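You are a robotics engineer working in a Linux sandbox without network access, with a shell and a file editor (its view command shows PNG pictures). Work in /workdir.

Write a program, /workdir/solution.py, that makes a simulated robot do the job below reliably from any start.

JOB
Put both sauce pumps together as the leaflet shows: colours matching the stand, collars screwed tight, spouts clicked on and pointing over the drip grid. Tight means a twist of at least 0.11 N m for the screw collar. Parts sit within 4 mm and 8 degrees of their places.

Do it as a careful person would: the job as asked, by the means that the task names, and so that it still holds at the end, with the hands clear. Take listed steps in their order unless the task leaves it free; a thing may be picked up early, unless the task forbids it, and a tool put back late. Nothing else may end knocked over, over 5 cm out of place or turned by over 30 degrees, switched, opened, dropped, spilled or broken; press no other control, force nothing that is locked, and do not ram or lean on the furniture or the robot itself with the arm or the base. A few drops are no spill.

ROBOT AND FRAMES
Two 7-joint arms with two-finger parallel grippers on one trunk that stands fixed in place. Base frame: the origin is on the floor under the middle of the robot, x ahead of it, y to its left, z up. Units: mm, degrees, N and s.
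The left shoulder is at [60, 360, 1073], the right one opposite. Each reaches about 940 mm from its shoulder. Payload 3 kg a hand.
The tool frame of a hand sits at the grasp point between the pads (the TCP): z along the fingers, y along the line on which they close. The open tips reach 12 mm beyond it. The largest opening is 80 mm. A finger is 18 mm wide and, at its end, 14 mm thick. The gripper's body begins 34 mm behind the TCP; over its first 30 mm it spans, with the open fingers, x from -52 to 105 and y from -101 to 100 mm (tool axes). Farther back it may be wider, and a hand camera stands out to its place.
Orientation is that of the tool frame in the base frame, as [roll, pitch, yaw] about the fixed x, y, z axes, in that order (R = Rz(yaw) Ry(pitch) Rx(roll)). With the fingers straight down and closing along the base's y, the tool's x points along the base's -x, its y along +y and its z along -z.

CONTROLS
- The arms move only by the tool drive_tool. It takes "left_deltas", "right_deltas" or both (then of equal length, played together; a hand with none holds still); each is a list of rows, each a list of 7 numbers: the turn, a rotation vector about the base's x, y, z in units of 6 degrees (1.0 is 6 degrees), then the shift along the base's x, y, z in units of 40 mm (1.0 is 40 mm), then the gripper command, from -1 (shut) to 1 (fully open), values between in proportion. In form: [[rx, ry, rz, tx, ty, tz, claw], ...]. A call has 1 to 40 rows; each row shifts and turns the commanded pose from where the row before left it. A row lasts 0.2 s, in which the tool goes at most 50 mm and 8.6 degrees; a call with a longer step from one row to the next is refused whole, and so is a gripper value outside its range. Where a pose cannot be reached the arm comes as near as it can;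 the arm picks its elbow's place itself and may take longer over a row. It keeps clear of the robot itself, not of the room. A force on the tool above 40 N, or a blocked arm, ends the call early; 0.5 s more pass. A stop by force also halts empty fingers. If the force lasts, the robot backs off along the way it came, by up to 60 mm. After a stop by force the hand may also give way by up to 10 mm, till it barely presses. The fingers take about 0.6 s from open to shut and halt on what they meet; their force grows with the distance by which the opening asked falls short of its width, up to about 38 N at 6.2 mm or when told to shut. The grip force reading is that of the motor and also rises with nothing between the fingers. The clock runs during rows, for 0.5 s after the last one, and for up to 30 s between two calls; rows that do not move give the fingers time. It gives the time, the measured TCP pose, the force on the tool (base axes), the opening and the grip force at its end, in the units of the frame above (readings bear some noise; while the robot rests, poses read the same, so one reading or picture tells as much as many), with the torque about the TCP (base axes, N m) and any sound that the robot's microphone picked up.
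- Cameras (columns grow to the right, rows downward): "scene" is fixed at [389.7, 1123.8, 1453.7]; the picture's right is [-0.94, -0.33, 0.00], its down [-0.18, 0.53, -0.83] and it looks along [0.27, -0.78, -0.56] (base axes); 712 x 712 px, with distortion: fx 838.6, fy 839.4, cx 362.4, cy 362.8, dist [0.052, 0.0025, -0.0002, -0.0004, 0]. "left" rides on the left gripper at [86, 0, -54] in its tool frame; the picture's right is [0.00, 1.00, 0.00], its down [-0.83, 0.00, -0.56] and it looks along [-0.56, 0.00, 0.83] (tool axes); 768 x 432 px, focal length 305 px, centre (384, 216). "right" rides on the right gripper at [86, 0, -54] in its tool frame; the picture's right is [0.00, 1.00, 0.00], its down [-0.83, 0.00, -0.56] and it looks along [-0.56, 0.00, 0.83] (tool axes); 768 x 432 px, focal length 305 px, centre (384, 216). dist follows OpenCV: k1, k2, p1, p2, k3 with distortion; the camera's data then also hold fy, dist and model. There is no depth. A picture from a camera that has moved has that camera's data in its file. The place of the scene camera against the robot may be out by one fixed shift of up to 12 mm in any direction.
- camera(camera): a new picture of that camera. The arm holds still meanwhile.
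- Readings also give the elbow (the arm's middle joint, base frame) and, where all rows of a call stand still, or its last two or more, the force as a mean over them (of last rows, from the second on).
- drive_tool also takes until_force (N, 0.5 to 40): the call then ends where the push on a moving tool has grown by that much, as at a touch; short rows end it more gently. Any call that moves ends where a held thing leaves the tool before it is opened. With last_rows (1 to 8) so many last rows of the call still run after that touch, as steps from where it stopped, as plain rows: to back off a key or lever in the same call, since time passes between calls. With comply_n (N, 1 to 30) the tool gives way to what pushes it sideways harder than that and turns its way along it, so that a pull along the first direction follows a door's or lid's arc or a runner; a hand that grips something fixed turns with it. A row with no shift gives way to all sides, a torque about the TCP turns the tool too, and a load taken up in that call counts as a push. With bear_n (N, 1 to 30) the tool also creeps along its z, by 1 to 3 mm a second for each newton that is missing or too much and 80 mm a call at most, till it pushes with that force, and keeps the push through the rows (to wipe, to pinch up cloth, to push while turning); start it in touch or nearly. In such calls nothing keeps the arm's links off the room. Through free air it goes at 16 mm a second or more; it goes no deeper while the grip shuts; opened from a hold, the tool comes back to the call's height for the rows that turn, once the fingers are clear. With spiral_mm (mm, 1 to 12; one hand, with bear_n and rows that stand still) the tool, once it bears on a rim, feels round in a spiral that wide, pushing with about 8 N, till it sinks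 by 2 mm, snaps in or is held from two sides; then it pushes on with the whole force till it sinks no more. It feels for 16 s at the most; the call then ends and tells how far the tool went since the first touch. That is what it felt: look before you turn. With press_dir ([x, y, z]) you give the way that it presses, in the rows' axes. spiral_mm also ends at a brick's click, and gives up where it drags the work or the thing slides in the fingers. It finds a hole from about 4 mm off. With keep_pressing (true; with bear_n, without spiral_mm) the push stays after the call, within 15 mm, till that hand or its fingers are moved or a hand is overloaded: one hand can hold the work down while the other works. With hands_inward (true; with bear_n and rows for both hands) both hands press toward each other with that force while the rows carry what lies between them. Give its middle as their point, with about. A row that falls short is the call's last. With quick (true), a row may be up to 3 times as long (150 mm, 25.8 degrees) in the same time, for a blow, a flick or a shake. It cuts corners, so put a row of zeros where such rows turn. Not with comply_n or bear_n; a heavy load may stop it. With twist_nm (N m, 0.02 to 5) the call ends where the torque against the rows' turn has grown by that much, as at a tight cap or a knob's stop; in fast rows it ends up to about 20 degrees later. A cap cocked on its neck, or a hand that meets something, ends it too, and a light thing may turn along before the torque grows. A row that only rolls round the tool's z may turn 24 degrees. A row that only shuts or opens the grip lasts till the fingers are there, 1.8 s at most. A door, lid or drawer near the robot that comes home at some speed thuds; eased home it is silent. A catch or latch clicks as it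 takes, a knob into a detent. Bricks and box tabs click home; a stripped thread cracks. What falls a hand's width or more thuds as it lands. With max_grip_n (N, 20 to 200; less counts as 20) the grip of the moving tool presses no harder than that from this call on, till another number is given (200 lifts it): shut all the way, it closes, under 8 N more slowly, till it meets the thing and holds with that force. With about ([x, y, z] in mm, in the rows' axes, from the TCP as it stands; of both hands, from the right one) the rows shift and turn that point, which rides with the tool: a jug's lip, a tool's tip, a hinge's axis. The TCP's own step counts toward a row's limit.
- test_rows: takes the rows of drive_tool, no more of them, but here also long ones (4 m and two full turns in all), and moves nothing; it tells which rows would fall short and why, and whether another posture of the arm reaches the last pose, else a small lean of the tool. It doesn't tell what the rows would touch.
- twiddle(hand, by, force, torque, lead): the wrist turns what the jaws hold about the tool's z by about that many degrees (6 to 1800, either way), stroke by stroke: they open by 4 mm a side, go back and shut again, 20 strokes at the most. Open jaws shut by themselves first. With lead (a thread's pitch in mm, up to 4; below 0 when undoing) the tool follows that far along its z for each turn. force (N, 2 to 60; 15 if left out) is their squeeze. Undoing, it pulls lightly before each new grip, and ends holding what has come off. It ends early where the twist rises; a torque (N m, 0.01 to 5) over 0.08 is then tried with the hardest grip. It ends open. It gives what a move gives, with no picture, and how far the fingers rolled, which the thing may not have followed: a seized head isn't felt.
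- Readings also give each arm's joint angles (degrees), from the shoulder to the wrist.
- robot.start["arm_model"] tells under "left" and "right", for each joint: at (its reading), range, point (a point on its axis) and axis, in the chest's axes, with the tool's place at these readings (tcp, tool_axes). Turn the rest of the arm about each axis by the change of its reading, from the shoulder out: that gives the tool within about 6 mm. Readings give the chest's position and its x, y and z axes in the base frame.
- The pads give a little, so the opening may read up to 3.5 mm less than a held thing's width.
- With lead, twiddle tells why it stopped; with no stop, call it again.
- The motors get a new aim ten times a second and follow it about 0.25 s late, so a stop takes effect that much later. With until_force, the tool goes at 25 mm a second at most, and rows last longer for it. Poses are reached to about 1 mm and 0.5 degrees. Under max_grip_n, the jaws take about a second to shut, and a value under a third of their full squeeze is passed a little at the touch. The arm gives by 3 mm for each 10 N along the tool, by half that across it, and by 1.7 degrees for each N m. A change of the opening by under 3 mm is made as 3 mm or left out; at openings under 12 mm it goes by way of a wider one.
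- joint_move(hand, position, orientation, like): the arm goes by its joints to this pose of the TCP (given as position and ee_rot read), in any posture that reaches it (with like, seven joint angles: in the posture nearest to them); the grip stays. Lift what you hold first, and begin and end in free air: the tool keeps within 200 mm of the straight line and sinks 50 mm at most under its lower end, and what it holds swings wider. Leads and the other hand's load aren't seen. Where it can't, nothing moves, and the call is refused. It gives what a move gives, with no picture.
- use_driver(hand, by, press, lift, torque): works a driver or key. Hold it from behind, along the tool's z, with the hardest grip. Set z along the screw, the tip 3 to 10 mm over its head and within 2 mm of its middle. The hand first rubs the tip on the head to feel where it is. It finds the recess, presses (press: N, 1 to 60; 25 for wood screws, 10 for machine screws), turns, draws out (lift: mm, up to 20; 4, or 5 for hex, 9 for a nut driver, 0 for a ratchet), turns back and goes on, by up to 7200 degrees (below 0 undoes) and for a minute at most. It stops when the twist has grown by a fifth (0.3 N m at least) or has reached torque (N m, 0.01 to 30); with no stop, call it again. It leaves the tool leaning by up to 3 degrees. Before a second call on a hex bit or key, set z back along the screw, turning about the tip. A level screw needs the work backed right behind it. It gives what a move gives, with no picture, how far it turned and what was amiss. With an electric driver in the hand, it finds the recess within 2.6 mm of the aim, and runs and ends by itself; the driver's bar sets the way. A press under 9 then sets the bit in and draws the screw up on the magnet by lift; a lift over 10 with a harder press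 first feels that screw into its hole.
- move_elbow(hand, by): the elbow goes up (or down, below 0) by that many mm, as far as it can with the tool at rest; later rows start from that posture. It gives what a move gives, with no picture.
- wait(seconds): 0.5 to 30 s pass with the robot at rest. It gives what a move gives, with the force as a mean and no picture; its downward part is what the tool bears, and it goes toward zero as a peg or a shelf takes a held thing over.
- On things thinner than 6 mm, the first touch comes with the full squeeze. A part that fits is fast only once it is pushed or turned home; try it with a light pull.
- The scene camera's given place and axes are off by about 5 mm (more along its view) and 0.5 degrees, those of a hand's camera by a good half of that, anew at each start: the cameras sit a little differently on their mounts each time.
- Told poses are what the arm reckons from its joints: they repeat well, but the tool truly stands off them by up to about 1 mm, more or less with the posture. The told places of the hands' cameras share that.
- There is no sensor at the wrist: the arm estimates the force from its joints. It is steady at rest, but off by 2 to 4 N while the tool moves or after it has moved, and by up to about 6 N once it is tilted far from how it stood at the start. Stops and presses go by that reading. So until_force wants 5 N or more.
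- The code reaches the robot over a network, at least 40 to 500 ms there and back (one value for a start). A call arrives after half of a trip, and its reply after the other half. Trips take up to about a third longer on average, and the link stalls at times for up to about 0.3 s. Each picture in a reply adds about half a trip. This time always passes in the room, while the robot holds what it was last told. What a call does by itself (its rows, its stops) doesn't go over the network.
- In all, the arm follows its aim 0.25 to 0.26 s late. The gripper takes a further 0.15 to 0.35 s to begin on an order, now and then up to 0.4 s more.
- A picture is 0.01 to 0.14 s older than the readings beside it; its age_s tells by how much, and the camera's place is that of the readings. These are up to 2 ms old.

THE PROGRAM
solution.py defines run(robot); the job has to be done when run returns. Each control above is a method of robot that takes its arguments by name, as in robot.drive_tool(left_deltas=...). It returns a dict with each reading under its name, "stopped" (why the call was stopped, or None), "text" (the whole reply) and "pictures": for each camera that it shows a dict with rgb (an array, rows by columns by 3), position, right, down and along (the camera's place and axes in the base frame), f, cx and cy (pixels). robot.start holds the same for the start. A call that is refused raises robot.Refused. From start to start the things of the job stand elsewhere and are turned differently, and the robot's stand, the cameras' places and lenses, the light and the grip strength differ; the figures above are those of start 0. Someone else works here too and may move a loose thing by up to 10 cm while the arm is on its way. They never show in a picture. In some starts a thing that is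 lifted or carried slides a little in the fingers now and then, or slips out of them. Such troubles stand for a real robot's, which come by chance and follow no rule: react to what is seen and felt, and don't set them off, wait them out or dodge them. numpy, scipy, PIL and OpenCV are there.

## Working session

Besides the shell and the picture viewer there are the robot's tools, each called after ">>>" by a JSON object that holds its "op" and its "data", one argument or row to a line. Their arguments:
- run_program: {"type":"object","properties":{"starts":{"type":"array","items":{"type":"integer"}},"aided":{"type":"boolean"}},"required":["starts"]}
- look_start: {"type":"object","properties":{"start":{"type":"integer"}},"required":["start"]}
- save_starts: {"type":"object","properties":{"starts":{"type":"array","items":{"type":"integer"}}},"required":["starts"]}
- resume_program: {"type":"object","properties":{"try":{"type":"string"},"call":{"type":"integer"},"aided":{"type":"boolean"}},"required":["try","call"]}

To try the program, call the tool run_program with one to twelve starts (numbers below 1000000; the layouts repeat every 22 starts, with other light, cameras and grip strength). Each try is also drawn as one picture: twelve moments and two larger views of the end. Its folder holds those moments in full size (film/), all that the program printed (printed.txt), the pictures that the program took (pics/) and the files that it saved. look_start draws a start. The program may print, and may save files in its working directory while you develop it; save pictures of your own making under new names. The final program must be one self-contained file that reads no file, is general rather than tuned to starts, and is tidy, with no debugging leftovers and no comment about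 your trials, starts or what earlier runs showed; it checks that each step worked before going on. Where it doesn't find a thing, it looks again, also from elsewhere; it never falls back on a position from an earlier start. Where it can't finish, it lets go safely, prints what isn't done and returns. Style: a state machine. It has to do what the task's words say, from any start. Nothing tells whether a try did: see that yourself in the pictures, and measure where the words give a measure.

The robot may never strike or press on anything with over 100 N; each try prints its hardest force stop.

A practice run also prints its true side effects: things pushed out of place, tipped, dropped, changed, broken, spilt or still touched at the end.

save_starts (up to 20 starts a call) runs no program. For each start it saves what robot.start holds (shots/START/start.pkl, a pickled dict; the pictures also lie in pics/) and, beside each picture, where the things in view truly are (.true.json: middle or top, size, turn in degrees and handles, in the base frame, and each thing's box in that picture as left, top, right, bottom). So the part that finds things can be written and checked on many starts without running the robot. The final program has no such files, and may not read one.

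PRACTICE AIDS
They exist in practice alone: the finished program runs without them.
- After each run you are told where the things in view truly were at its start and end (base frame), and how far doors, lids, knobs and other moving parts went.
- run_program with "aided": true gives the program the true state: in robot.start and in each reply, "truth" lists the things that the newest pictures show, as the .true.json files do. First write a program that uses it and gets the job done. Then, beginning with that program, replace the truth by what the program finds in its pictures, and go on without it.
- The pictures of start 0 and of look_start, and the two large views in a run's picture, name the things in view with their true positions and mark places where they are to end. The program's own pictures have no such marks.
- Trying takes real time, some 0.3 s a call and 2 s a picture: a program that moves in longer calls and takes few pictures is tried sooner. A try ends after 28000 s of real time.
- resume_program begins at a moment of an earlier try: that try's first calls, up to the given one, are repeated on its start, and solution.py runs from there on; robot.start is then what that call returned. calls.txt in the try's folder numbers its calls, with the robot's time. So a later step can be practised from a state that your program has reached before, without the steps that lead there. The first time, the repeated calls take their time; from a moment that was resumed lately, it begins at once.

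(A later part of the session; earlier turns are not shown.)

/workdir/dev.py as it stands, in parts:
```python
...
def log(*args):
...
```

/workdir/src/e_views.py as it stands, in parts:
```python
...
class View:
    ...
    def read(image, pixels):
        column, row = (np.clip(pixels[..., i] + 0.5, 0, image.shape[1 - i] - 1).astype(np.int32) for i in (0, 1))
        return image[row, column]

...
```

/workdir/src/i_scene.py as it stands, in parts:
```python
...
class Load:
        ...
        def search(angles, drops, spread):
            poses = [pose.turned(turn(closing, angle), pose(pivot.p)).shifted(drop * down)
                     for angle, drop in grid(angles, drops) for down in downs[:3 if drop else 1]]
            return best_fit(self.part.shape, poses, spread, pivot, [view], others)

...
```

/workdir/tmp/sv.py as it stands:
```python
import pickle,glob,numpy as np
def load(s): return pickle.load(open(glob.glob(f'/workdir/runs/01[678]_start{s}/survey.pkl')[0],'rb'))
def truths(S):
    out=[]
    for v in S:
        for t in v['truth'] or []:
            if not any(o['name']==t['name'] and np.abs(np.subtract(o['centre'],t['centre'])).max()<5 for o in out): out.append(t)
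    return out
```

View /workdir/tmp/m.png

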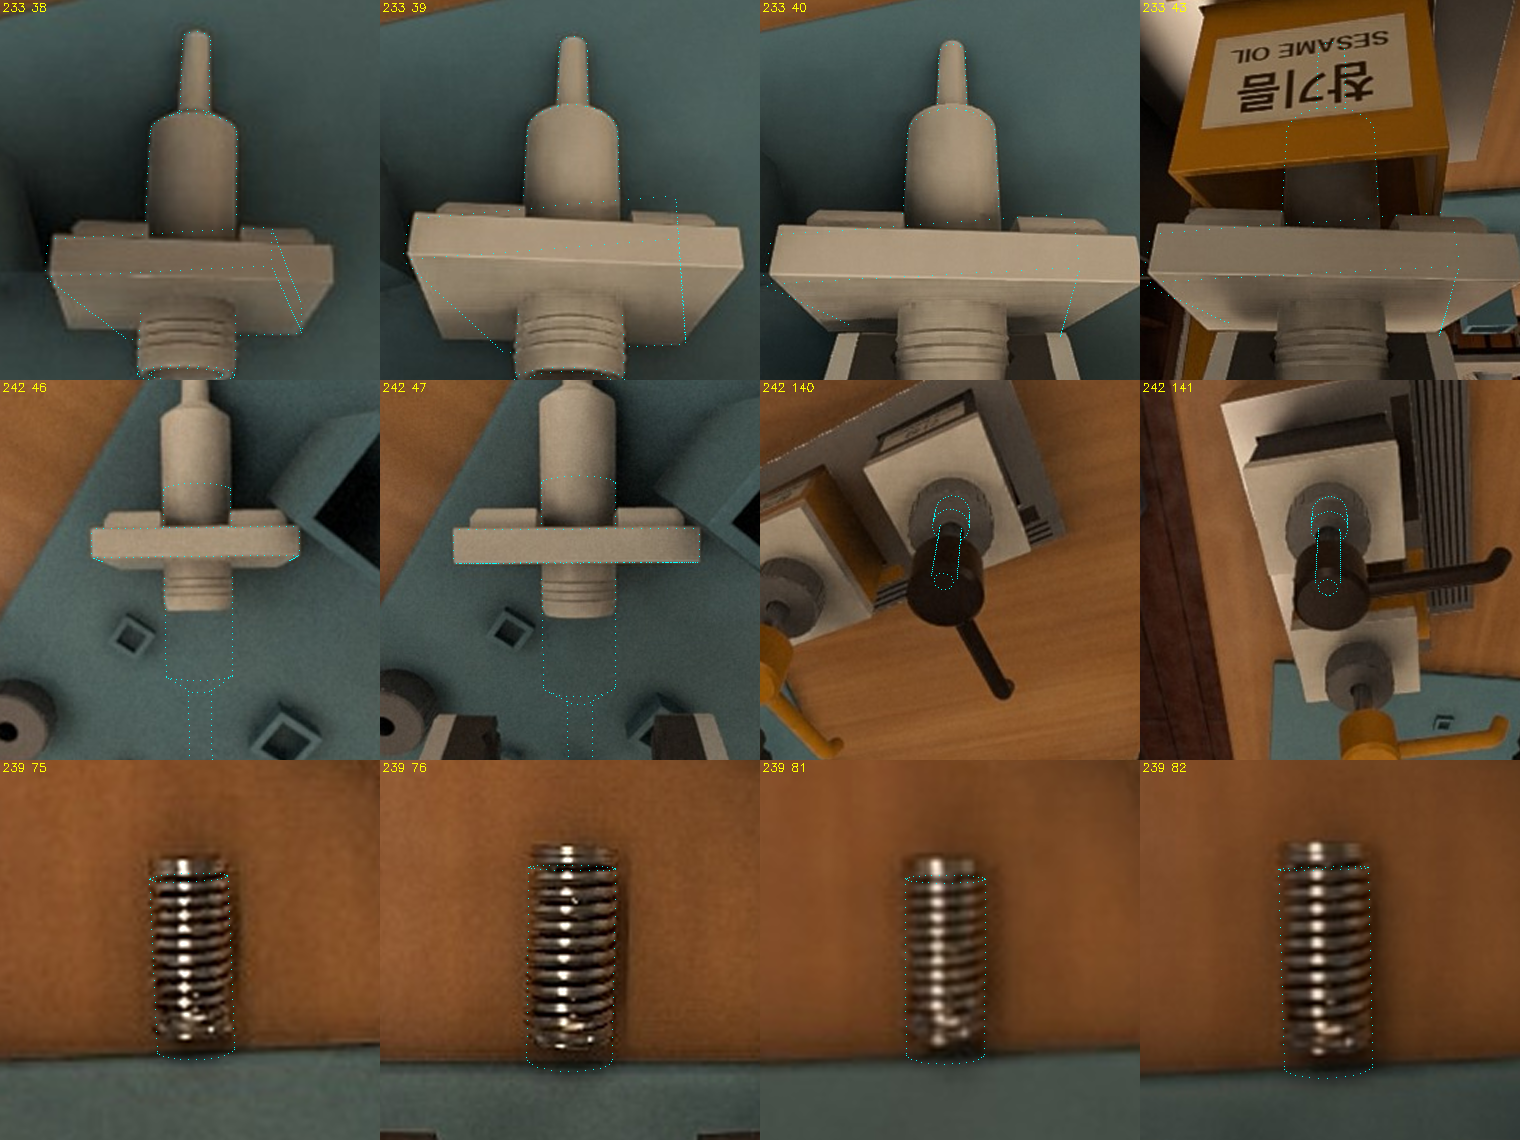

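```bash
cd /workdir && cat src/e_views.py src/f_finding.py | cut -c1-125
```

```text
# --------------------------------------------------------------------------
# Pictures, and fitting the things' outlines to them
# --------------------------------------------------------------------------

UNKNOWN, WOOD, TEAL, ORANGE, GREEN, DARK, GREY, LIGHT = range(8)
WOOD_COLOUR, TEAL_COLOUR = np.array([(150, 94, 48), (85, 102, 97)])


def hues(pixels):
    r, g, b = np.moveaxis(pixels + np.float32(4), -1, 0)
    return np.log(r / g), np.log(g / b), g


def classify(rgb):
    """Names each pixel's colour, after balancing the picture on the table and the mats."""
    smooth = cv2.GaussianBlur(rgb.astype(np.float32), (0, 0), 0.8)
    sample = smooth[::4, ::4].reshape(-1, 3)
    red, yellow, level = hues(sample)
    wood = (np.abs(red - 0.47) < 0.12) & (np.abs(yellow - 0.63) < 0.15) & (level > 60)
    teal = (np.abs(red + 0.17) < 0.1) & (np.abs(yellow - 0.05) < 0.1) & (level > 60)
    gains = np.vstack([WOOD_COLOUR / sample[wood], TEAL_COLOUR / sample[teal], np.ones((100, 3))])
    red, yellow, level = hues(smooth * np.median(gains, 0).astype(np.float32))
    return np.select([(yellow > 0.9) & (red > 0.3) & (level > 22),
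                      (red < 0.1) & (yellow - red > 0.5) & (yellow > 0.25) & (level > 25),
                      (red < -0.1) & (level > 75) | (red < -0.15) & (level > 20),
                      level < 42, (red > 0.37) & (yellow > 0.42), level > 122],
                     [ORANGE, GREEN, TEAL, DARK, WOOD, LIGHT], GREY).astype(np.uint8)


def finger_corners(gap):
    """The corners of the convex pieces of both fingers, in the tool's frame."""
    pieces = ([(9.5, 0, 9.5), (9.5, 10, 9.5), (9.5, 0, -9), (11, 16, -9)],
              [(9.5, 5, -8), (11, 16, -8), (12, 12, -36), (12, 30, -26), (12, 30, -36)])
    return [np.array([(front * x, side * (gap / 2 + y), z) for x, y, z in piece for front in (1, -1)])
            for piece in pieces for side in (1, -1)]


class Correction:
    """An error of a camera's told pose, in the camera's own frame."""

    def __init__(self, spread):
        self.pose = Pose()
        self.spread = np.array(spread, float)


class View:
    def __init__(self, picture, mount, camera_in_tool, gap):
        self.told = camera_pose(picture)
        self.tool = self.told @ camera_in_tool.inverse()
        self.mount, self.gap = mount, gap
        self.drift = Correction([0.5, 0.5, 0.5, 0.05, 0.05, 0.05])
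        self.focus = picture["f"]
        self.centre = np.array([picture["cx"], picture["cy"]]) - 0.5
        self.tones = (1000 * cv2.GaussianBlur(np.sqrt(picture["rgb"] + np.float32(4)), (0, 0), 0.7)).astype(np.uint16)
        self.colours = classify(picture["rgb"])
        self.mask_fingers(5)

    @property
    def camera(self):
        return self.told @ self.mount.pose @ self.drift.pose

    def mask_fingers(self, margin):
        self.blind = self.silhouette([self.tool(piece) for piece in finger_corners(self.gap)], margin)
        self.blind[:4] = self.blind[-4:] = self.blind[:, :4] = self.blind[:, -4:] = True

    def pixels(self, local):
        return self.centre + self.focus * local[..., :2] / np.maximum(local[..., 2:], 1)

    def projection(self):
        lens = np.array([(self.focus, 0, self.centre[0]), (0, self.focus, self.centre[1]), (0, 0, 1)])
        back = self.camera.inverse()
        return lens @ np.column_stack([back.R, back.p])

    def project(self, points):
        matrix = self.projection().astype(np.float32)
        scaled = points @ matrix[:, :3].T + matrix[:, 3]
        return scaled[..., :2] / np.maximum(scaled[..., 2:], 1e-3)

    @staticmethod
    def read(image, pixels):
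        column, row = (np.clip(pixels[..., i] + 0.5, 0, image.shape[1 - i] - 1).astype(np.int32) for i in (0, 1))
        return image[row, column]

    def silhouette(self, pieces, margin=0):
        """The pixels covered by convex pieces, each given by its corners."""
        mask = np.zeros(self.colours.shape, np.uint8)
        camera = self.camera
        for piece in pieces:
            local = camera.local(piece)
            front, back = local[local[:, 2] >= 10], local[local[:, 2] < 10, None]
            cuts = front + (back - front) * (front[:, 2:] - 10) / (front[:, 2:] - back[..., 2:])
            if len(front):
                corners = self.pixels(np.vstack([front, cuts.reshape(-1, 3)]))
                cv2.fillConvexPoly(mask, cv2.convexHull(np.rint(4 * corners).astype(np.int32)), 1, shift=2)
        disc = cv2.getStructuringElement(cv2.MORPH_ELLIPSE, (2 * abs(margin) + 1,) * 2)
        return (cv2.dilate if margin >= 0 else cv2.erode)(mask, disc) > 0

    def visible(self, points, others):
        camera = self.camera
        local = camera.local(points)
        seen = (local[:, 2] > 25) & ~self.read(self.blind, self.pixels(local))
        for other in others:
            if seen.any():
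                seen[seen] = ~other.shape.hides(other.pose.local(camera.p), other.pose.local(points[seen]), -0.7)
        return seen

    def share_seen(self, thing, others):
        return self.visible(thing.pose(thing.shape.outline(thing.pose.local(self.camera.p))[:, :3]), others).mean()

    def find_edges(self, pixels, normals, width):
        """How far along each normal the likeliest edge lies, and its strength."""
        steps = np.arange(-width - 1, width + 1.01, 0.5)
        across_edge = pixels[:, None] + steps[:, None] * normals[:, None]
        along_edge = normals[:, None, ::-1] * (1, -1)
        profiles = sum(cv2.remap(self.tones, (across_edge + k * along_edge).astype(np.float32), None,
                                 cv2.INTER_CUBIC, borderMode=cv2.BORDER_REPLICATE) / 3000.0 for k in (-1.5, 0, 1.5))
        slope = np.linalg.norm(profiles[:, 2:] - profiles[:, :-2], axis=2)
        before, here, after = slope[:, :-2], slope[:, 1:-1], slope[:, 2:]
        steps = steps[2:-2]
        merit = ((here >= before) & (here > after)) * np.minimum(here, 1) * np.exp(-0.5 * (steps / (0.6 * width)) ** 2)
        best = np.arange(len(pixels)), merit.argmax(1)
        curvature = np.minimum(before[best] - 2 * here[best] + after[best], -1e-6)
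        offsets = steps[best[1]] + np.clip(0.25 * (before[best] - after[best]) / curvature, -0.5, 0.5)
        return offsets, here[best] * (merit[best] > 0)

    def match(self, thing, others, width):
        """The thing's visible outline: points, their gradients, pixel offsets to the edges found, weights."""
        camera = self.camera
        middle = camera.local(thing.middle)
        if np.linalg.norm(middle) > 520 + thing.shape.radius / 2 or middle[2] < -thing.shape.radius:
            return None
        samples = thing.shape.outline(thing.pose.local(camera.p))
        points = thing.pose(samples[:, :3])
        seen = self.visible(points, [other for other in others if other is not thing])
        if seen.sum() < 6:
            return None
        local = camera.local(points[seen])
        pixels = self.pixels(local)
        tangents = unit(self.pixels(local + 0.1 * samples[seen, 3:] @ thing.pose.R.T @ camera.R) - pixels)
        normals = tangents[:, ::-1] * (-1, 1)
        offsets, strengths = self.find_edges(pixels, normals, width)
        depth = local[:, 2:]
        gradients = self.focus / depth * np.hstack([normals, -(normals * local[:, :2]).sum(1, keepdims=True) / depth])
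        return local, gradients, offsets, np.clip((strengths - 0.1) / 0.4, 0, 1)


def camera_pose(picture):
    axes = np.stack([picture[name] for name in ("right", "down", "along")], 1)
    return Pose(picture["position"], Rotation.from_matrix(axes).as_matrix())


def nudge(step):
    """The pose of a shift (mm) and a rotation vector (degrees)."""
    return Pose(step[:3], Rotation.from_rotvec(step[3:], degrees=True).as_matrix())


class Freedom:
    """Things that may move as one in a fit, with the spreads of their shift and turn in the given frame."""

    def __init__(self, things, spread, frame=None):
        self.things = things
        self.spread = np.array(spread, float)
        self.frame = frame or Pose(things[0].middle)

    def move(self, step):
        motion = self.frame @ nudge(step) @ self.frame.inverse()
        for thing in self.things:
            thing.pose = motion @ thing.pose


def fit(freedoms, views, others, widths=(5, 3, 2), corrections=()):
    """Moves the things, and corrects the cameras, till the outlines lie on the pictures' edges."""
    unknowns = list(freedoms) + list(corrections)
    columns = {unknown: np.arange(6) + 6 * i for i, unknown in enumerate(unknowns)}
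    stiffness = np.concatenate([unknown.spread for unknown in unknowns]) ** -2.0
    total = np.zeros(len(stiffness))
    for width in widths:
        blocks = []
        for view, freedom in itertools.product(views, freedoms):
            camera = freedom.frame.inverse() @ view.camera
            for found in filter(None, (view.match(thing, others, width) for thing in freedom.things)):
                local, gradients, offsets, weights = found
                pull = gradients @ camera.R.T
                rows = [pull, np.radians(np.cross(camera(local), pull))]
                used = [columns[freedom]]
                for correction in (c for c in (view.mount, view.drift) if c in columns):
                    rows += [-gradients, -np.radians(np.cross(local, gradients))]
                    used.append(columns[correction])
                blocks.append((np.hstack(rows), np.concatenate(used), offsets, weights))
        step = np.zeros(len(stiffness))
        for softness in np.geomspace(width, max(width / 4, 0.5), 4):
            system, right = np.diag(stiffness), -stiffness * total
            for rows, used, offsets, weights in blocks:
                trust = 0.5 * weights / (1 + ((offsets - rows @ step[used]) / softness) ** 2)
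                system[np.ix_(used, used)] += rows.T * trust @ rows
                right[used] += rows.T @ (trust * offsets)
            step = np.linalg.solve(system, right)
        total += step
        for freedom in freedoms:
            freedom.move(step[columns[freedom]])
        for correction in corrections:
            correction.pose = correction.pose @ nudge(step[columns[correction]])


def edge_support(thing, views, others, blur=1):
    """The share of the thing's visible outline that lies on an edge."""
    hits = edge_hits([thing], views, others, blur)
    return float(hits.sum() / (len(hits) + 8))


def edge_hits(things, views, others, blur=1):
    """For each visible sample of the things' outlines, how well it lies on an edge."""
    found = filter(None, (view.match(thing, others, 1 + 2 * blur) for view in views for thing in things))
    return np.concatenate([[]] + [weights * np.exp(-0.5 * (offsets / blur) ** 2) for _, _, offsets, weights in found])


def best_fit(shape, poses, spread, pivot, views, others):
    """The best supported thing after fitting the likeliest of many poses; pivot lies in the shape's frame."""
    trials = sorted((Thing(shape, pose) for pose in poses), key=lambda each: edge_support(each, views, others, 2))
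    for trial in trials[-4:]:
        fit([Freedom([trial], spread, trial.pose @ pivot)], views, others, (5, 4, 3, 2, 2))
        trial.support = edge_support(trial, views, others)
    return max(trials[-4:], key=Thing.merit)


# --------------------------------------------------------------------------
# Finding things by their colours
# --------------------------------------------------------------------------

RANDOM = np.random.default_rng(0)
GOOD_SUPPORT, POOR_LIKENESS = 0.78, 0.15
LEVEL = (8, 8, 0.01, 0.001, 0.001, 4)


def paint(wood=-1.0, teal=-1.0, orange=-0.7, green=-0.7, dark=-0.3, grey=-0.3, light=-0.3):
    """How much each colour speaks for a thing."""
    return np.array([0, wood, teal, orange, green, dark, grey, light], np.float32)


CHROME = paint(wood=-0.6, teal=-0.6, dark=0.7, grey=0.8, light=1.6)
STEEL = paint(dark=0.6, grey=1, light=0.6)
WHITE = paint(grey=0.4, light=1, dark=-0.6)
BLACK = paint(dark=1, grey=0.6, orange=0, light=0)
YELLOW = paint(orange=1, grey=0, light=0, dark=0)


def outline_probes(shape, count, where):
    """Random points of the shape's possible outlines, and the outward directions there."""
    eyes = 500 * unit(RANDOM.normal(size=(8, 3)))
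    points = np.vstack([solid.edges(shape.step) for solid in shape.outlined]
                       + [solid.limbs(eye, shape.step) for solid in shape.outlined for eye in eyes])[:, :3]
    points = points[(shape.distance(points) > -0.5) & (where(*points.T) if where else True)]
    points = RANDOM.permutation(points)[:count]
    slopes = [shape.distance(points + 2 * axis) - shape.distance(points - 2 * axis) for axis in np.eye(3)]
    return points, unit(np.transpose(slopes))


def resting_rotations(count, loose):
    """Random rotations: upright ones and, for a loose thing, also leaning, lying and tumbled ones."""
    angles = RANDOM.uniform(-180, 180, (count, 3))
    tilts = [np.zeros(count), RANDOM.normal(0, 15, count), RANDOM.normal(82, 10, count), angles[:, 1]]
    angles[:, 1] = np.choose(RANDOM.choice(4, count, p=(0.15, 0.2, 0.45, 0.2)) * loose, tilts)
    return Rotation.from_euler("zyz", angles, degrees=True).as_matrix()


def swivels(point, axis, step):
    return [Pose().turned(turn(axis, angle), point) for angle in range(step, 360, step)]


class Look:
    """Probe points in and around a shape, each with a vote for every colour seen there.

    Its doubles are families of poses, in its own frame, in which the shape looks much the same."""

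    def __init__(self, shape, patches, rim, levels, count=60, loose=True, doubles=()):
        self.shape, self.levels, self.loose, self.doubles = shape, levels, loose, doubles
        self.votes = patches[0][0]
        groups = []
        for colours, weight, where in patches:
            points, outward = outline_probes(shape, count, where)
            groups += [(points - rim * outward, colours, weight),
                       (points + rim * outward, -np.clip(colours, 0, 1), 0.6 * weight)]
        self.bulk = groups[0][0].mean(0)
        self.probes = np.vstack([points for points, _, _ in groups]) - self.bulk
        self.table = np.vstack([np.tile(colours, (len(points), 1)) for points, colours, _ in groups])
        self.weights = np.concatenate([np.full(len(points), weight / len(points)) for points, _, weight in groups])

    def likeness(self, places, rotations, pictures):
        """How well each pose of the bulk agrees with the pictures (pairs of a view and its open colours)."""
        points = placed(self.probes, places, rotations).astype(np.float32)
        total, count = np.zeros(points.shape[:2]), np.full(points.shape[:2], 0.5)
        for view, colours in pictures:
            seen = view.read(colours, view.project(points))
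            total += self.table[np.arange(len(self.table)), seen]
            count += seen != UNKNOWN
        return (total / count) @ self.weights


class Thing:
    def __init__(self, shape, pose):
        self.shape, self.pose = shape, pose
        self.support = self.likeness = 0.0

    def merit(self):
        return self.support + 0.5 * self.likeness

    @property
    def middle(self):
        return self.pose(self.shape.middle)

    def pieces(self):
        return [self.pose(solid.corners) for solid in self.shape.solids]


class Relief:
    """The height of what lies on the table, as a map seen from above."""
    CORNER, SIZE, CELL = np.array([300, -900]), (550, 1000), 2

    def __init__(self, things, under=None):
        self.heights = np.full(self.SIZE, TABLE, np.float32) if under is None else under.heights.copy()
        for thing in things:
            for solid in thing.shape.solids:
                self.add(thing.pose, solid)

    def cells(self, points):
        return np.clip(np.rint((points[..., :2] - self.CORNER) / self.CELL), 0, np.array(self.SIZE) - 1).astype(int)

    def add(self, pose, solid):
        cells = self.cells(pose(solid.corners))
        window = tuple(slice(low, high + 1) for low, high in zip(cells.min(0), cells.max(0)))
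        normals = solid.normals @ pose.R.T
        places = np.moveaxis(np.mgrid[window], 0, -1) * self.CELL + self.CORNER - pose.p[:2]
        rise = np.where(np.abs(normals[:, 2]) < 1e-4, 1e-4, normals[:, 2])
        levels = pose.p[2] + (solid.offsets - places @ normals[:, :2].T) / rise
        top, bottom = levels[..., rise > 0].min(-1), levels[..., rise < 0].max(-1)
        np.maximum(self.heights[window], np.where(top > bottom, top, 0), out=self.heights[window], casting="unsafe")

    def widened(self, margin):
        wide, cells = Relief([], self), round(margin / self.CELL)
        for form, passes in ((cv2.MORPH_RECT, cells // 2), (cv2.MORPH_CROSS, cells - cells // 2)):
            wide.heights = cv2.dilate(wide.heights, cv2.getStructuringElement(form, (3, 3)), iterations=passes)
        return wide

    def under(self, points):
        cells = self.cells(points)
        return self.heights[cells[..., 0], cells[..., 1]]

    def clearance(self, points):
        """How far each set of points lies above the relief at the least."""
        return (points[..., 2] - self.under(points)).min(-1)


def plan_view(pictures, votes, level, corner, size, cell):
    """The mean vote of the colours seen through each cell of a level plane."""
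    total, count = np.full(size, -1.0), np.ones(size)
    grid = np.array([(0, cell, corner[0]), (cell, 0, corner[1]), (0, 0, level), (0, 0, 1)], float)
    rows, columns = np.ogrid[:size[0], :size[1]]
    for view, colours in pictures:
        mapping = view.projection() @ grid
        seen = cv2.warpPerspective(colours, mapping, size[::-1], flags=cv2.INTER_NEAREST | cv2.WARP_INVERSE_MAP)
        seen[mapping[2, 0] * columns + mapping[2, 1] * rows + mapping[2, 2] < 20] = UNKNOWN
        total += votes[seen]
        count += seen != UNKNOWN
    return total / count


def likely_places(look, pictures, low, high, count):
    """The places within the bounds where the most of the thing's colour gathers."""
    cell = 2 if look.shape.radius < 50 else 4
    size = tuple(int(n) for n in (high - low) / cell)
    width = np.ptp(look.shape.corners, axis=0)[:2].min() / cell
    votes = np.max([ndimage.gaussian_filter(plan_view(pictures, look.votes, level, low, size, cell), width / 3)
                    for level in look.levels], 0)
    peaks = np.argwhere((votes == ndimage.maximum_filter(votes, int(width + 20 / cell))) & (votes > -0.4))
    return low + cell * peaks[np.argsort(-votes[tuple(peaks.T)])[:count]]


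def ball_blob(pictures, middle):
    """Where near the given middle a ball mirrors the room (its rim mirrors the ground), and how plainly."""
    cell, half, reach = 0.5, 48, 16
    votes = plan_view(pictures, paint(wood=-0.4, dark=0.7, grey=1, light=1), middle[2] + 1.4,
                      middle[:2] - half * cell, (2 * half + 1,) * 2, cell)
    blobs = ndimage.gaussian_filter(votes, 4 / cell) - ndimage.gaussian_filter(votes, 8 / cell)
    blobs = blobs[half - reach:half + reach + 1, half - reach:half + reach + 1]
    offset = np.array(np.unravel_index(blobs.argmax(), blobs.shape)) - reach
    return middle + cell * np.append(offset, 0), blobs.max() * (np.abs(offset).max() < reach)


def climb(rate, places, rotations, shift, spread, climbers=8, rounds=18):
    """Improves the best of many poses by random steps of shrinking size."""
    merits = rate(places, rotations)
    best = np.argsort(-merits)[:climbers]
    places, rotations, merits = places[best], rotations[best], merits[best]
    for size in np.geomspace(1, 0.2, rounds):
        steps = size * RANDOM.normal(size=(16 * climbers, 6)) * (RANDOM.random((16 * climbers, 6)) < 0.6)
        turned = Rotation.from_rotvec(steps[:, 3:] * spread, degrees=True).as_matrix() @ np.tile(rotations, (16, 1, 1))
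        moved = np.tile(places, (16, 1)) + steps[:, :3] * shift
        tried = rate(moved, turned)
        best = tried.reshape(16, -1).argmax(0) * climbers + np.arange(climbers)
        better = tried[best] > merits
        places[better], rotations[better], merits[better] = (v[best][better] for v in (moved, turned, tried))
    order = np.argsort(-merits)
    return places[order], rotations[order], merits[order]


def poses_near(look, place, pictures, ground):
    """The distinct poses, resting on the ground near the place, that agree best with the colours."""
    shape, loose = look.shape, look.loose
    corners = shape.corners - look.bulk

    def height(places, rotations):
        return ground.clearance(placed(corners, places, rotations))

    def rate(places, rotations):
        return (look.likeness(places, rotations, pictures)
                - 0.01 * np.maximum(np.abs(height(places, rotations)) - 3, 0))

    rotations = resting_rotations(700, loose)
    places = np.append(place, 0) + RANDOM.normal(0, 0.2 * shape.radius, (len(rotations), 3))
    places[:, 2] -= height(places, rotations)
    found = climb(rate, places, rotations, (0.08 * shape.radius + 1) * np.array([1, 1, loose]),
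                  np.array([9, 9, 14] if loose else [0, 0, 6]))
    poses = []
    for place, rotation, merit in zip(*found):
        pose = Pose(place - rotation @ look.bulk, rotation)
        if merit > found[2][0] - 0.2 and all(mismatch(shape, pose, other) > 3 for other in poses):
            poses.append(pose)
    return poses[:4]


def mismatch(shape, pose, other):
    """How far a shape at one pose stands out of itself at another."""
    return shape.distance(other.local(pose(shape.corners))).max()


def open_colours(views, explained, table=None):
    """Pairs of a view and its colours, without the fingers, the explained things and what lies off the table."""
    pictures = []
    for view in views:
        closed = view.blind | view.silhouette([piece for thing in explained for piece in thing.pieces()], 3)
        if table is not None:
            closed |= ~view.silhouette([table], -3)
        pictures.append((view, np.where(closed, UNKNOWN, view.colours).astype(np.uint8)))
    return pictures


def nearest_pictures(pictures, point, count=9):
    ranges = [np.linalg.norm(view.camera.p - point) + 1000 * view.read(view.blind, view.project(point))
              for view, _ in pictures]
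    return [pictures[i] for i in np.argsort(ranges)[:count] if ranges[i] < 900]


def likeness_of(look, pose, pictures):
    return float(look.likeness(pose(look.bulk)[None], pose.R[None], pictures)[0])


def twins(look, thing, pictures):
    """The likeliest of the poses that differ from the thing's by quarter turns, and the upright one."""
    bulk, rotation = thing.pose(look.bulk), thing.pose.R
    if not look.loose:
        return [thing.pose.turned(turn(Z, 180), thing.middle)]
    rotations = rotation @ Rotation.create_group("O").as_matrix()
    likeness = look.likeness(np.tile(bulk, (len(rotations), 1)), rotations, pictures)
    chosen = [*rotations[np.argsort(-likeness)[:5]], align(thing.pose.axis + 1e-3 * X, Z) @ rotation]
    return [Pose(bulk - rotation @ look.bulk, rotation) for rotation in chosen]


def recognise(look, place, pictures, known, ground):
    """The thing near the place whose colours and outline agree best with the pictures."""
    pictures = nearest_pictures(pictures, np.append(place, MAT + 20))
    views = [view for view, _ in pictures]
    spread = np.array([5, 5, 3, 8, 8, 8] if look.loose else LEVEL)
    widths = (9, 6, 4, 3, 2) if look.shape.radius > 50 else (5, 3, 2, 2)

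    def fitted(pose):
        thing = Thing(look.shape, pose)
        fit([Freedom([thing], spread)], views, known, widths)
        thing.support = edge_support(thing, views, known)
        corners = thing.pose(look.shape.corners)
        sunk = (np.minimum(ground.under(corners), MAT) - corners[:, 2]).max()
        thing.likeness = likeness_of(look, thing.pose, pictures) - 0.03 * max(sunk - 4, 0)
        return thing

    poses = poses_near(look, place, pictures, ground)
    best = max(map(fitted, poses), key=Thing.merit)
    if best.support < GOOD_SUPPORT and best.likeness > POOR_LIKENESS:
        best = max(best, *map(fitted, twins(look, best, pictures)), key=Thing.merit)
    for family in look.doubles if best.likeness > 0 else ():
        double = best_fit(look.shape, [best.pose @ pose for pose in family], spread, Pose(look.bulk), views, known)
        best = max(best, fitted(double.pose), key=Thing.merit)
    for _ in range(6 * look.loose):
        if best.support > GOOD_SUPPORT or best.likeness < POOR_LIKENESS:
            break
        shaken = Pose(best.middle) @ nudge(RANDOM.normal(size=6) * np.minimum(spread, (3, 3, 2, 8, 8, 8)))
        best = max(best, fitted(shaken @ Pose(-best.middle) @ best.pose), key=Thing.merit)
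    return best


def recognise_ball(look, place, pictures, known, ground):
    """The ball near the place, on whichever of the levels around it agrees best with the pictures."""
    pictures = nearest_pictures(pictures, np.append(place, MAT))
    balls = []
    for level in np.unique(np.rint(ground.under(np.append(place, 0) + circle(0 * Z, Z, 6, 4)[:, :3]))):
        middle, _ = ball_blob(pictures, np.append(place, level) + BALL.middle)
        balls.append(Thing(BALL, Pose(middle - BALL.middle)))
        balls[-1].support = edge_support(balls[-1], [view for view, _ in pictures], known)
        balls[-1].likeness = likeness_of(look, balls[-1].pose, pictures)
    return max(balls, key=Thing.merit)


def largest_patch(pictures, votes, threshold, bridge):
    """The convex outline of the largest patch of the given colours at the table's height."""
    low, cell = np.array([400, -700]), 4
    mask = ndimage.binary_opening(plan_view(pictures, votes, TABLE, low, (250, 450), cell) > threshold, iterations=3)
    patches, _ = ndimage.label(ndimage.binary_dilation(mask, iterations=bridge // cell))
    cells = np.argwhere(mask & (patches == np.bincount(patches[mask], minlength=1).argmax()))
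    if not len(cells):
        return None
    hull = low + cell * cv2.approxPolyDP(cv2.convexHull(cells.astype(np.int32)), 1.5, True)[:, 0]
    return np.column_stack([hull, np.full(len(hull), TABLE)])


def find_table(pictures):
    return largest_patch(pictures, paint(wood=1, teal=1, dark=-1, grey=-1, light=-1), 0.15, 32)


def find_leaflet(pictures):
    """The leaflet's lower edge is the long side of the white patch that faces the robot."""
    outline = largest_patch(pictures, paint(light=1, grey=1, dark=0, orange=0), 0.3, 4)
    if outline is None:
        return None
    sides = np.roll(outline, -1, 0) - outline
    front = np.argmin(sides[:, 1])
    pose = Pose(outline[front] + sides[front] / 2, turn(Z, heading(sides[front])))
    leaflet = Thing(LEAFLET, pose @ Pose(-LEAFLET.corners[:, 1].min() * Y))
    fit([Freedom([leaflet], LEVEL)], [view for view, _ in pictures], [], (12, 8, 5, 3))
    return leaflet


def find_rack(pictures, look, place):
    """The rack at the place: either of the mirror images, any way round."""
    pictures = nearest_pictures(pictures, np.append(place, MAT))
    views = [view for view, _ in pictures]
    pose = poses_near(look, place, pictures, Relief([]))[0]
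    racks = [Thing(shape, pose @ Pose(rotation=turn(Z, angle))) for shape in RACKS for angle in (0, 90, 180, 270)]
    for rack in racks:
        fit([Freedom([rack], LEVEL)], views, [], (12, 8, 5, 3))
        rack.support = edge_support(rack, views, [])
    return max(racks, key=Thing.merit)
```

```bash
cd /workdir
cat > tmp/y2.py <<'EOF'
import glob,re,collections,numpy as np
np.set_printoptions(precision=2,suppress=True,linewidth=200)
S=collections.defaultdict(list)
for f in sorted(glob.glob('/workdir/runs/02[45]_*/log.txt')):
    L=open(f).read().split('\n'); r=f.split('/')[-2][-3:]; last=None
    for i,l in enumerate(L):
        m=re.search(r'-> ([a-z ]+)@\[.*\] T([\d.]+) ([\d.]+) ([\d.]+) <(\d+)>',l)
        if m:
            k=m.group(1).split()[-1]
            if last and last[0]==k and i-last[2]<3: S[k].append((round((last[1]+float(m.group(3)))/2,2),last[1],float(m.group(3)),r,m.group(5))); last=None
            else: last=(k,float(m.group(3)),i)
        if 'SLID' in l or 'LOST' in l:
            print(r,re.sub(r'\s+',' ',L[i-1])[:90],l.split()[-1],re.search(r'load ([a-z ]+)@',L[i+1]).group(1),re.findall(r'<\d+>',L[i+1]))
for k,v in S.items():
    v.sort(); print(k,len(v),np.percentile([x[0] for x in v],[10,50,90]),v[:6])
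EOF
python tmp/y2.py; grep -h "found barrel" runs/02[45]_*/log.txt | awk '{print $(NF-1), $NF}' | sort | head -12 | tr '\n' ';'
```

```text
222 980 #524 follow 0.82 0.41 0.39 [0.66, 0.86, 0.86] [-0.3 1. -0.2] [-1. 1.1 2. ] SLID soy sauce spout ['<142>']
224 196 #117 follow 0.73 0.25 0.31 [0.56, 0.56, 0.67] [ 6.2 -0.1 -2.5] [-0.1 -5.3 -0.4] SLID barrel ['<41>']
224 205 #123 follow 0.67 0.16 0.14 [0.62, 0.6, 0.53] [ -1.6 0.1 -13.6] [0. 0.6 0.2] SLID barrel ['<43>']
225 132 #68 follow 0.77 0.36 0.48 [0.82, 0.83, 0.84] [ 0.3 -0.3 0.8] [-0.6 -1. 0. ] SLID sesame oil jar ['<28>']
225 145 #79 follow 0.82 0.48 0.55 [0.79, 0.79, 0.79] [ 0.3 -0.4 0.4] [-0.4 -0.6 -0. ] SLID sesame oil jar ['<31>']
225 633 #379 follow 0.68 0.54 0.56 [0.75, 0.75, 0.76] [0.4 0.2 0.1] [-0.1 0. 0.1] SLID plunger ['<109>']
225 1045 #531 follow 0.67 0.49 0.56 [0.69, 0.76, 0.76] [-0.2 -0.1 -0.3] [-1.1 1.4 0.3] SLID sesame oil spout ['<145>']
226 439 #221 follow 0.80 0.47 0.47 [0.79, 0.8, 0.81] [ 0.5 0.3 -0.7] [-0.9 1.3 -0.1] SLID barrel ['<70>']
226 658 #360 follow 0.64 0.40 0.22 [0.51, 0.61, 0.71] [ 1. 0.6 -3.7] [ 3.8 -4.8 0. ] SLID spring ['<105>']
226 661 #362 follow 0.71 0.39 0.58 [0.51, 0.85, 0.86] [-2.6 -2.3 0.2] [-6.6 8.4 0.2] SLID spring ['<106>']
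227 222 #118 follow 0.52 0.33 0.48 [0.48, 0.65, 0.7] [ 2.9 -0.6 -2.6] [-0.4 -4.3 0.5] SLID sesame oil jar ['<45>']
227 234 #129 follow 0.70 0.16 0.20 [0.67, 0.69, 0.69] [-1.1 -0. -0.3] [ 0.1 0.7 -0.2] SLID sesame oil jar ['<48>']
227 247 #140 follow 0.67 0.16 0.26 [0.64, 0.68, 0.68] [-1.1 0.1 0.2] [0.1 1.7 0.4] SLID sesame oil jar ['<51>']
227 265 #151 follow 0.68 0.24 0.26 [0.66, 0.66, 0.67] [1.3 0.1 0.7] [ 0.1 -0.7 -0.1] SLID sesame oil jar ['<54>']
227 826 #490 follow 0.70 0.35 0.32 [0.71, 0.44, 0.71] [ 0.1 0.1 -12.1] [ 0. -0. -0.] SLID plunger ['<145>']
227 1234 #648 follow 0.70 0.36 0.47 [0.68, 0.69, 0.68] [-0.1 -0.3 -0.4] [-0.1 -0. 0.2] SLID sesame oil spout ['<184>']
228 338 #168 follow 0.63 0.34 0.33 [0.67, 0.68, 0.49] [0.9 0.3 0.7] [ 0.1 -0.5 -3.1] SLID barrel ['<59>']
229 241 #147 follow 0.78 0.52 0.51 [0.77, 0.77, 0.77] [-0.4 0.2 -0.4] [-0.3 -1.3 -0.2] SLID barrel ['<49>']
229 492 #332 follow 0.42 0.33 0.45 [0.62, 0.69, 0.65] [-0.3 -1.5 0.4] [-6.3 -0.5 0.1] SLID plunger ['<100>']
233 167 #94 follow 0.88 0.54 0.64 0.87 [ -0.3 -0.3 -15.5] [-0.1 0. -0.5] SLID soy sauce jar ['<33>']
233 536 #339 follow 0.68 0.44 0.43 0.71 [ 0.4 0. -1.7] [ 0.1 -0.3 -0. ] SLID spring ['<97>']
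234 208 #118 follow 0.74 0.06 0.11 0.74 [ -0.7 0.1 -12.7] [ 0.1 -0.1 -0.3] SLID barrel ['<41>']
234 421 #269 follow 0.71 0.52 0.42 0.71 [-0.1 -0. -0.9] [0. 0.1 0. ] SLID spring ['<82>']
234 452 #294 follow 0.75 0.49 0.34 0.77 [ 0.2 -0.2 -6.5] [-0.1 -0.1 -0. ] SLID spring ['<89>']
237 339 #198 follow 0.81 0.43 0.44 0.81 [ 0.9 -1.3 -0.6] [-1.5 -1. 0.3] SLID barrel ['<59>']
237 448 #276 follow 0.69 0.43 0.37 0.70 [ 0.1 -0.1 -2.2] [-0.1 0. -0. ] SLID spring ['<81>']
237 482 #301 follow 0.69 0.41 0.58 0.83 [-7.3 1.8 -4.8] [ 7.8 29.7 0.2] SLID spring ['<88>']
239 468 #297 follow 0.47 0.33 0.42 0.66 [ 0.1 0.4 -2.5] [0.1 0.1 0. ] SLID spring ['<90>']
241 320 #164 follow 0.72 0.38 0.37 0.76 [ 0.1 -3.8 -0.4] [-4. -0.3 -0.1] SLID barrel ['<53>']
241 659 #383 follow 0.46 0.33 0.20 0.66 [ 0.3 0.1 -10.8] [0.1 0.2 0. ] SLID plunger ['<112>']
243 250 #120 follow 0.71 0.33 0.28 0.74 [-0.1 0.1 -0.1] [ 0.1 0.2 -4.7] SLID barrel ['<41>']
jar 64 [0.62 0.72 0.8 ] [(0.43, 0.75, 0.11, '226', '36'), (0.43, 0.83, 0.03, '235', '23'), (0.55, 0.63, 0.47, '225', '23'), (0.58, 0.64, 0.53, '227', '34'), (0.62, 0.54, 0.7, '228', '48'), (0.62, 0.63, 0.62, '227', '43')]
barrel 74 [0.66 0.73 0.82] [(0.48, 0.55, 0.4, '230', '57'), (0.49, 0.56, 0.43, '233', '39'), (0.52, 0.48, 0.55, '242', '47'), (0.56, 0.59, 0.54, '226', '50'), (0.6, 0.73, 0.48, '225', '58'), (0.63, 0.72, 0.54, '223', '57')]
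spring 49 [0.59 0.7  0.77] [(0.49, 0.49, 0.49, '225', '85'), (0.49, 0.52, 0.47, '228', '110'), (0.53, 0.5, 0.56, '225', '92'), (0.57, 0.55, 0.6, '223', '79'), (0.58, 0.58, 0.59, '241', '86'), (0.59, 0.6, 0.59, '236', '91')]
plunger 48 [0.64 0.74 0.8 ] [(0.58, 0.62, 0.55, '243', '91'), (0.6, 0.6, 0.6, '228', '117'), (0.62, 0.63, 0.62, '241', '108'), (0.62, 0.64, 0.61, '227', '151'), (0.63, 0.7, 0.56, '225', '99'), (0.64, 0.67, 0.6, '221', '91')]
collar 44 [0.68 0.72 0.78] [(0.6, 0.69, 0.51, '229', '121'), (0.61, 0.74, 0.49, '225', '131'), (0.62, 0.7, 0.55, '228', '140'), (0.66, 0.72, 0.59, '225', '120'), (0.68, 0.66, 0.7, '235', '132'), (0.68, 0.72, 0.64, '231', '107')]
spout 46 [0.78 0.83 0.88] [(0.43, 0.87, 0.0, '243', '129'), (0.69, 0.69, 0.68, '235', '143'), (0.71, 0.76, 0.65, '228', '173'), (0.77, 0.82, 0.72, '227', '181'), (0.78, 0.8, 0.75, '227', '189'), (0.78, 0.81, 0.75, '225', '150')]
0.53 0.13;0.55 0.16;0.62 0.19;0.66 0.12;0.73 0.21;0.73 0.38;0.77 0.26;0.77 0.42;0.79 0.37;0.80 0.18;0.80 0.36;0.80 0.38;
```

```bash
cd /workdir && cat src/c_shapes.py; cat tmp/x15.py; cat tmp/x7.py; cat tmp/p1.py
```

```text
# --------------------------------------------------------------------------
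# The things' shapes (mm; the origin is at the foot, z runs up the axis)
# --------------------------------------------------------------------------

TABLE = 740.0
MAT = TABLE + 8
POCKET_X, POCKET_Y = 46.0, 20.0
HOLDERS = ((100, 60, 18.5, 14.5, 84), (-5, 90, 8, 5.25, 14), (-5, 0, 13, 9, 20), (-5, -90, 14, 10, 20))


def span(half, middle=0):
    return middle - half, middle + half


def rack_shape(side):
    holders = [Box(span(outer, x), span(outer, side * y), (8, top)) for x, y, outer, _, top in HOLDERS]
    mouths = [rectangle(span(inner, x), span(inner, side * y), top, 6) for x, y, _, inner, top in HOLDERS]
    return Shape([Box(span(165), span(145), (0, 8))] + holders, 8, mouths)


RACKS = rack_shape(1), rack_shape(-1)
STAND = Shape([Box(span(95), (-30, 70), (0, 50)), Box(span(95), (-70, -30), (0, 6))], 5,
              [rectangle(span(28.75, x), span(36, POCKET_Y), 50, 4) for x in span(POCKET_X)]
              + [rectangle(span(36, x), (-30, -20), 50.01, 5) for x in span(POCKET_X)])
LEAFLET = Shape([Solid([X, -X, -Z, (0, 265, 58), (0, -265, 130)],
                       [(x, y, z) for x in span(210) for y, z in ((-92, 0), (96, 0), (38, 265))])], 10,
                [polygon([(-210, -92, 0), (210, -92, 0), (210, 38, 265), (-210, 38, 265)], 10)])
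JAR = Shape([Box(span(28), span(35), (1.5, 90))], 4,
            [rectangle(span(25.7), span(32.7), 90, 4)]
            + [polygon([(-22.5, y, 53), (22.5, y, 53), (22.5, y, 80), (-22.5, y, 80)], 4) for y in span(35)],
            plain=[Box(span(26), span(33), (0, 1.5))])
BARREL = Shape([Round(0, 28, 4.5), Round(28, 34, 4.5, 13.2, rims=(1,)), Round(34, 74.4, 13.2, rims=()),
                Box(span(28), span(35), (78.4, 88)), Round(88, 106, 13, rims=(1,))], 2.5,
               [circle(106 * Z, Z, 9.7, 2.5)], plain=[Box(span(25), span(32), (74.4, 78.4))])
BALL = Shape([Sphere((0, 0, 7), 7)], 1.5)
SPRING = Shape([Round(0, 34, 7.6)], 1.5)
PLUNGER = Shape([Round(0, 16, 8.3), Round(16, 61.7, 4.85, rims=()), Round(61.7, 63.5, 4.85, 3.6, rims=(1,))], 1.5)
PLUNGER_BY_TIP = Shape(PLUNGER.solids, 1.5, [circle(61.7 * Z, Z, 4.85, 0.7), circle(63.5 * Z, Z, 3.6, 1.3)])
COLLAR = Shape([Round(0, 18.7, 18.3)], 2, [circle(18.7 * Z, Z, 4.8, 1.5), circle(0 * Z, Z, 14.5, 2)])
SPOUT = Shape([Round(0, 20.4, 14), Round(20.4, 22, 14, 12.5, rims=()),
               Round((0, -12, 15.8), (0, -58, 15.8), 3.75, rims=()),
               Round((0, -58, 15.8), (0, -64, 6.7), 3.75, rims=(1,))], 2, [circle(0 * Z, Z, 5, 1.5)])
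exec(open('/workdir/tmp/ov.py').read())
cv2.setNumThreads(1)
import time; t0=time.time()
msgs=[]
def log(*a): msgs.append(' '.join(f'{x:.2f}' if isinstance(x,float) else str(x) for x in a))
nseq=0
for f in sorted(glob.glob(f'/workdir/runs/{sys.argv[1]}/log.txt')):
    run=f.split('/')[-2]; seqs=[]; rough=False
    for l in open(f):
        if ' plan ' in l: rough='ROUGH' in l or 'plan ball' in l
        if ' closed ' in l: seqs.append(dict(ls=[],follow=False,rough=rough))
        if ' follow ' in l: seqs[-1]['follow']=True
        if ' load ' in l: seqs[-1]['ls'].append(l)
    for s in seqs:
        if not s['follow'] or s['rough']: continue
        nseq+=1; L=None; out=[]; show=False
        for l in s['ls'][:7]:
            n=int(re.search(r'<(\d+)>',l).group(1)); v,th=load(run,n); msgs.clear()
            if L is None: L=Load.__new__(Load); L.part=th[-1]; L.held=L.seen=v.held; L.reference=None; L.planned=Grip(0,0,0,0)
            if not L.planned.rough: L.follow(v,th[:-1])
            p=v.tool@L.held; m=re.search(r' T([\d.]+) err\[([^\]]*)\] T(\d+)',l); tilt=angle_between(p.axis,Z)
            if m:
                old=np.array(m.group(2).split(),float); new=p(L.part.shape.middle)-(vec(l)-old); tt=float(m.group(3))
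                dt=lambda t:min(abs(t-tt),abs(180-t-tt) if L.part.kind is SPRINGS else 999)
                a,b=np.linalg.norm(old)+dt(float(m.group(1)))/2,np.linalg.norm(new)+dt(tilt)/2
                show|=abs(a-b)>2 or 5.5<b<40 or L.planned.rough; out.append(f'{a:.0f}>{b:.0f}'+'L'*L.planned.rough)
            else:
                d=np.linalg.norm(p(L.part.shape.middle)-vec(l)); show|=d>2 or L.planned.rough; out.append(f'd{d:.0f}T{tilt:.0f}'+'L'*L.planned.rough)
        if show: print(run,L.part.kind.name,n,' '.join(out),flush=True)
print(nseq,time.time()-t0)
exec(open('/workdir/tmp/ov.py').read())
import pickle,time
cv2.setNumThreads(1)
pat=sys.argv[1]; reps=int(sys.argv[2]); bad=n=0; t0=time.time()
for run,name,cs,nxt,p,truth,tilt in pickle.load(open('/workdir/tmp/searches.pkl','rb')):
    if not re.search(pat,name): continue
    kind=KINDS[name]; sc=scene_of(run,nxt)
    sc.loose=[q for q in sc.loose if not (q.kind is kind and np.linalg.norm(q.middle-p)<25)]
    vs=[raw(run,c) for c in cs]; row=[]
    for k in range(reps):
        keep=list(sc.loose); sc.missing=lambda kind: len(keep)+1-len(sc.loose)
        sc.find(kind,vs,truth+RANDOM.uniform(-20,20,3)); n+=1
        if len(sc.loose)==len(keep): row.append('none'); bad+=1; continue
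        q=sc.loose.pop(); t=angle_between(q.pose.axis,Z); e=np.linalg.norm(q.middle-truth)
        wrong=e>5 or (kind is not BALLS and min(abs(t-tilt),abs(180-t-tilt) if kind is SPRINGS else 999)>10); bad+=wrong
        row.append(f"{'BAD ' if wrong else ''}{e:.0f}/T{t:.0f}/{edge_support(q,vs,sc.things()):.2f}")
    if any('BAD' in r or 'none' in r for r in row): print(run,name,tilt,row,flush=True)
print(bad,n,time.time()-t0)
# cache scenes from the surveys
import os; os.environ['OMP_NUM_THREADS']='1'; os.environ['OPENBLAS_NUM_THREADS']='1'
import sys,time,pickle; sys.path.insert(0,'/workdir/tmp')
from sv import *
def log(*a): pass
for f in ('a_head','b_geometry','c_shapes','d_kinematics','e_views','f_finding','g_kinds','h_planning','i_scene'): exec(open(f'/workdir/src/{f}.py').read())
cv2.setNumThreads(1); np.set_printoptions(precision=1,suppress=True,linewidth=170)
def toolpose(r,h): return Pose(r[h+'_position'],Rotation.from_euler('xyz',r[h+'_ee_rot'],degrees=True).as_matrix())
def mkviews(S):
    mounts={h:Correction([3,3,5,.3,.3,.3]) for h in HANDS}; cit={}
    for v in S: cit.setdefault(v['hand'],toolpose(v['reply'],v['hand']).inverse()@camera_pose(v['pic']))
    return [View(v['pic'],mounts[v['hand']],cit[v['hand']],v['reply'][v['hand']+'_finger_gap']) for v in S]
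def dump(sc): return dict(table=sc.table,racks=[(RACKS.index(t.shape),t.pose.p,t.pose.R) for t in sc.racks],stand=(sc.stand.pose.p,sc.stand.pose.R),leaf=[(t.pose.p,t.pose.R) for t in sc.leaflets],loose=[(t.kind.name,t.pose.p,t.pose.R) for t in sc.loose])
KN={k.name:k for k in SEARCH_ORDER}
def undump(d):
    sc=Scene(); sc.table=d['table']; sc.racks=[Thing(RACKS[i],Pose(p,R)) for i,p,R in d['racks']]; sc.stand=Thing(STAND,Pose(*d['stand']))
    sc.leaflets=[Thing(LEAFLET,Pose(*x)) for x in d['leaf']]; sc.loose=[Part(KN[n],Pose(p,R)) for n,p,R in d['loose']]
    sc.pumps=[Pump(sc.stand,x) for x in span(POCKET_X)]; return sc
if __name__=='__main__':
  for s in map(int,sys.argv[1:]):
    t0=time.time(); S=load(s); T=truths(S); V=mkviews(S); sc=Scene(); sc.furnish(V)
    for k in SEARCH_ORDER: sc.find(k,V)
    bad=[]
    for p in sc.loose:
        tr=min((x for x in T if p.kind.name in x['name']),key=lambda x:np.linalg.norm(x['centre']-p.middle)); d=p.middle-tr['centre']
        tl=angle_between(p.pose.axis,Z); dt=min(abs(tl-tr['tilt']),abs(180-tl-tr['tilt']) if p.kind is SPRINGS else 999)*(p.kind is not BALLS)
        if np.linalg.norm(d)>2 or dt>3: bad.append((p.kind.name,d,round(tl),tr['tilt']))
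    print(s,len(sc.loose),[k.name for k in SEARCH_ORDER if sc.missing(k)],bad,round(time.time()-t0),flush=True)
    pickle.dump(dump(sc),open(f'/workdir/tmp/scene{s%22}.pkl','wb'))
```

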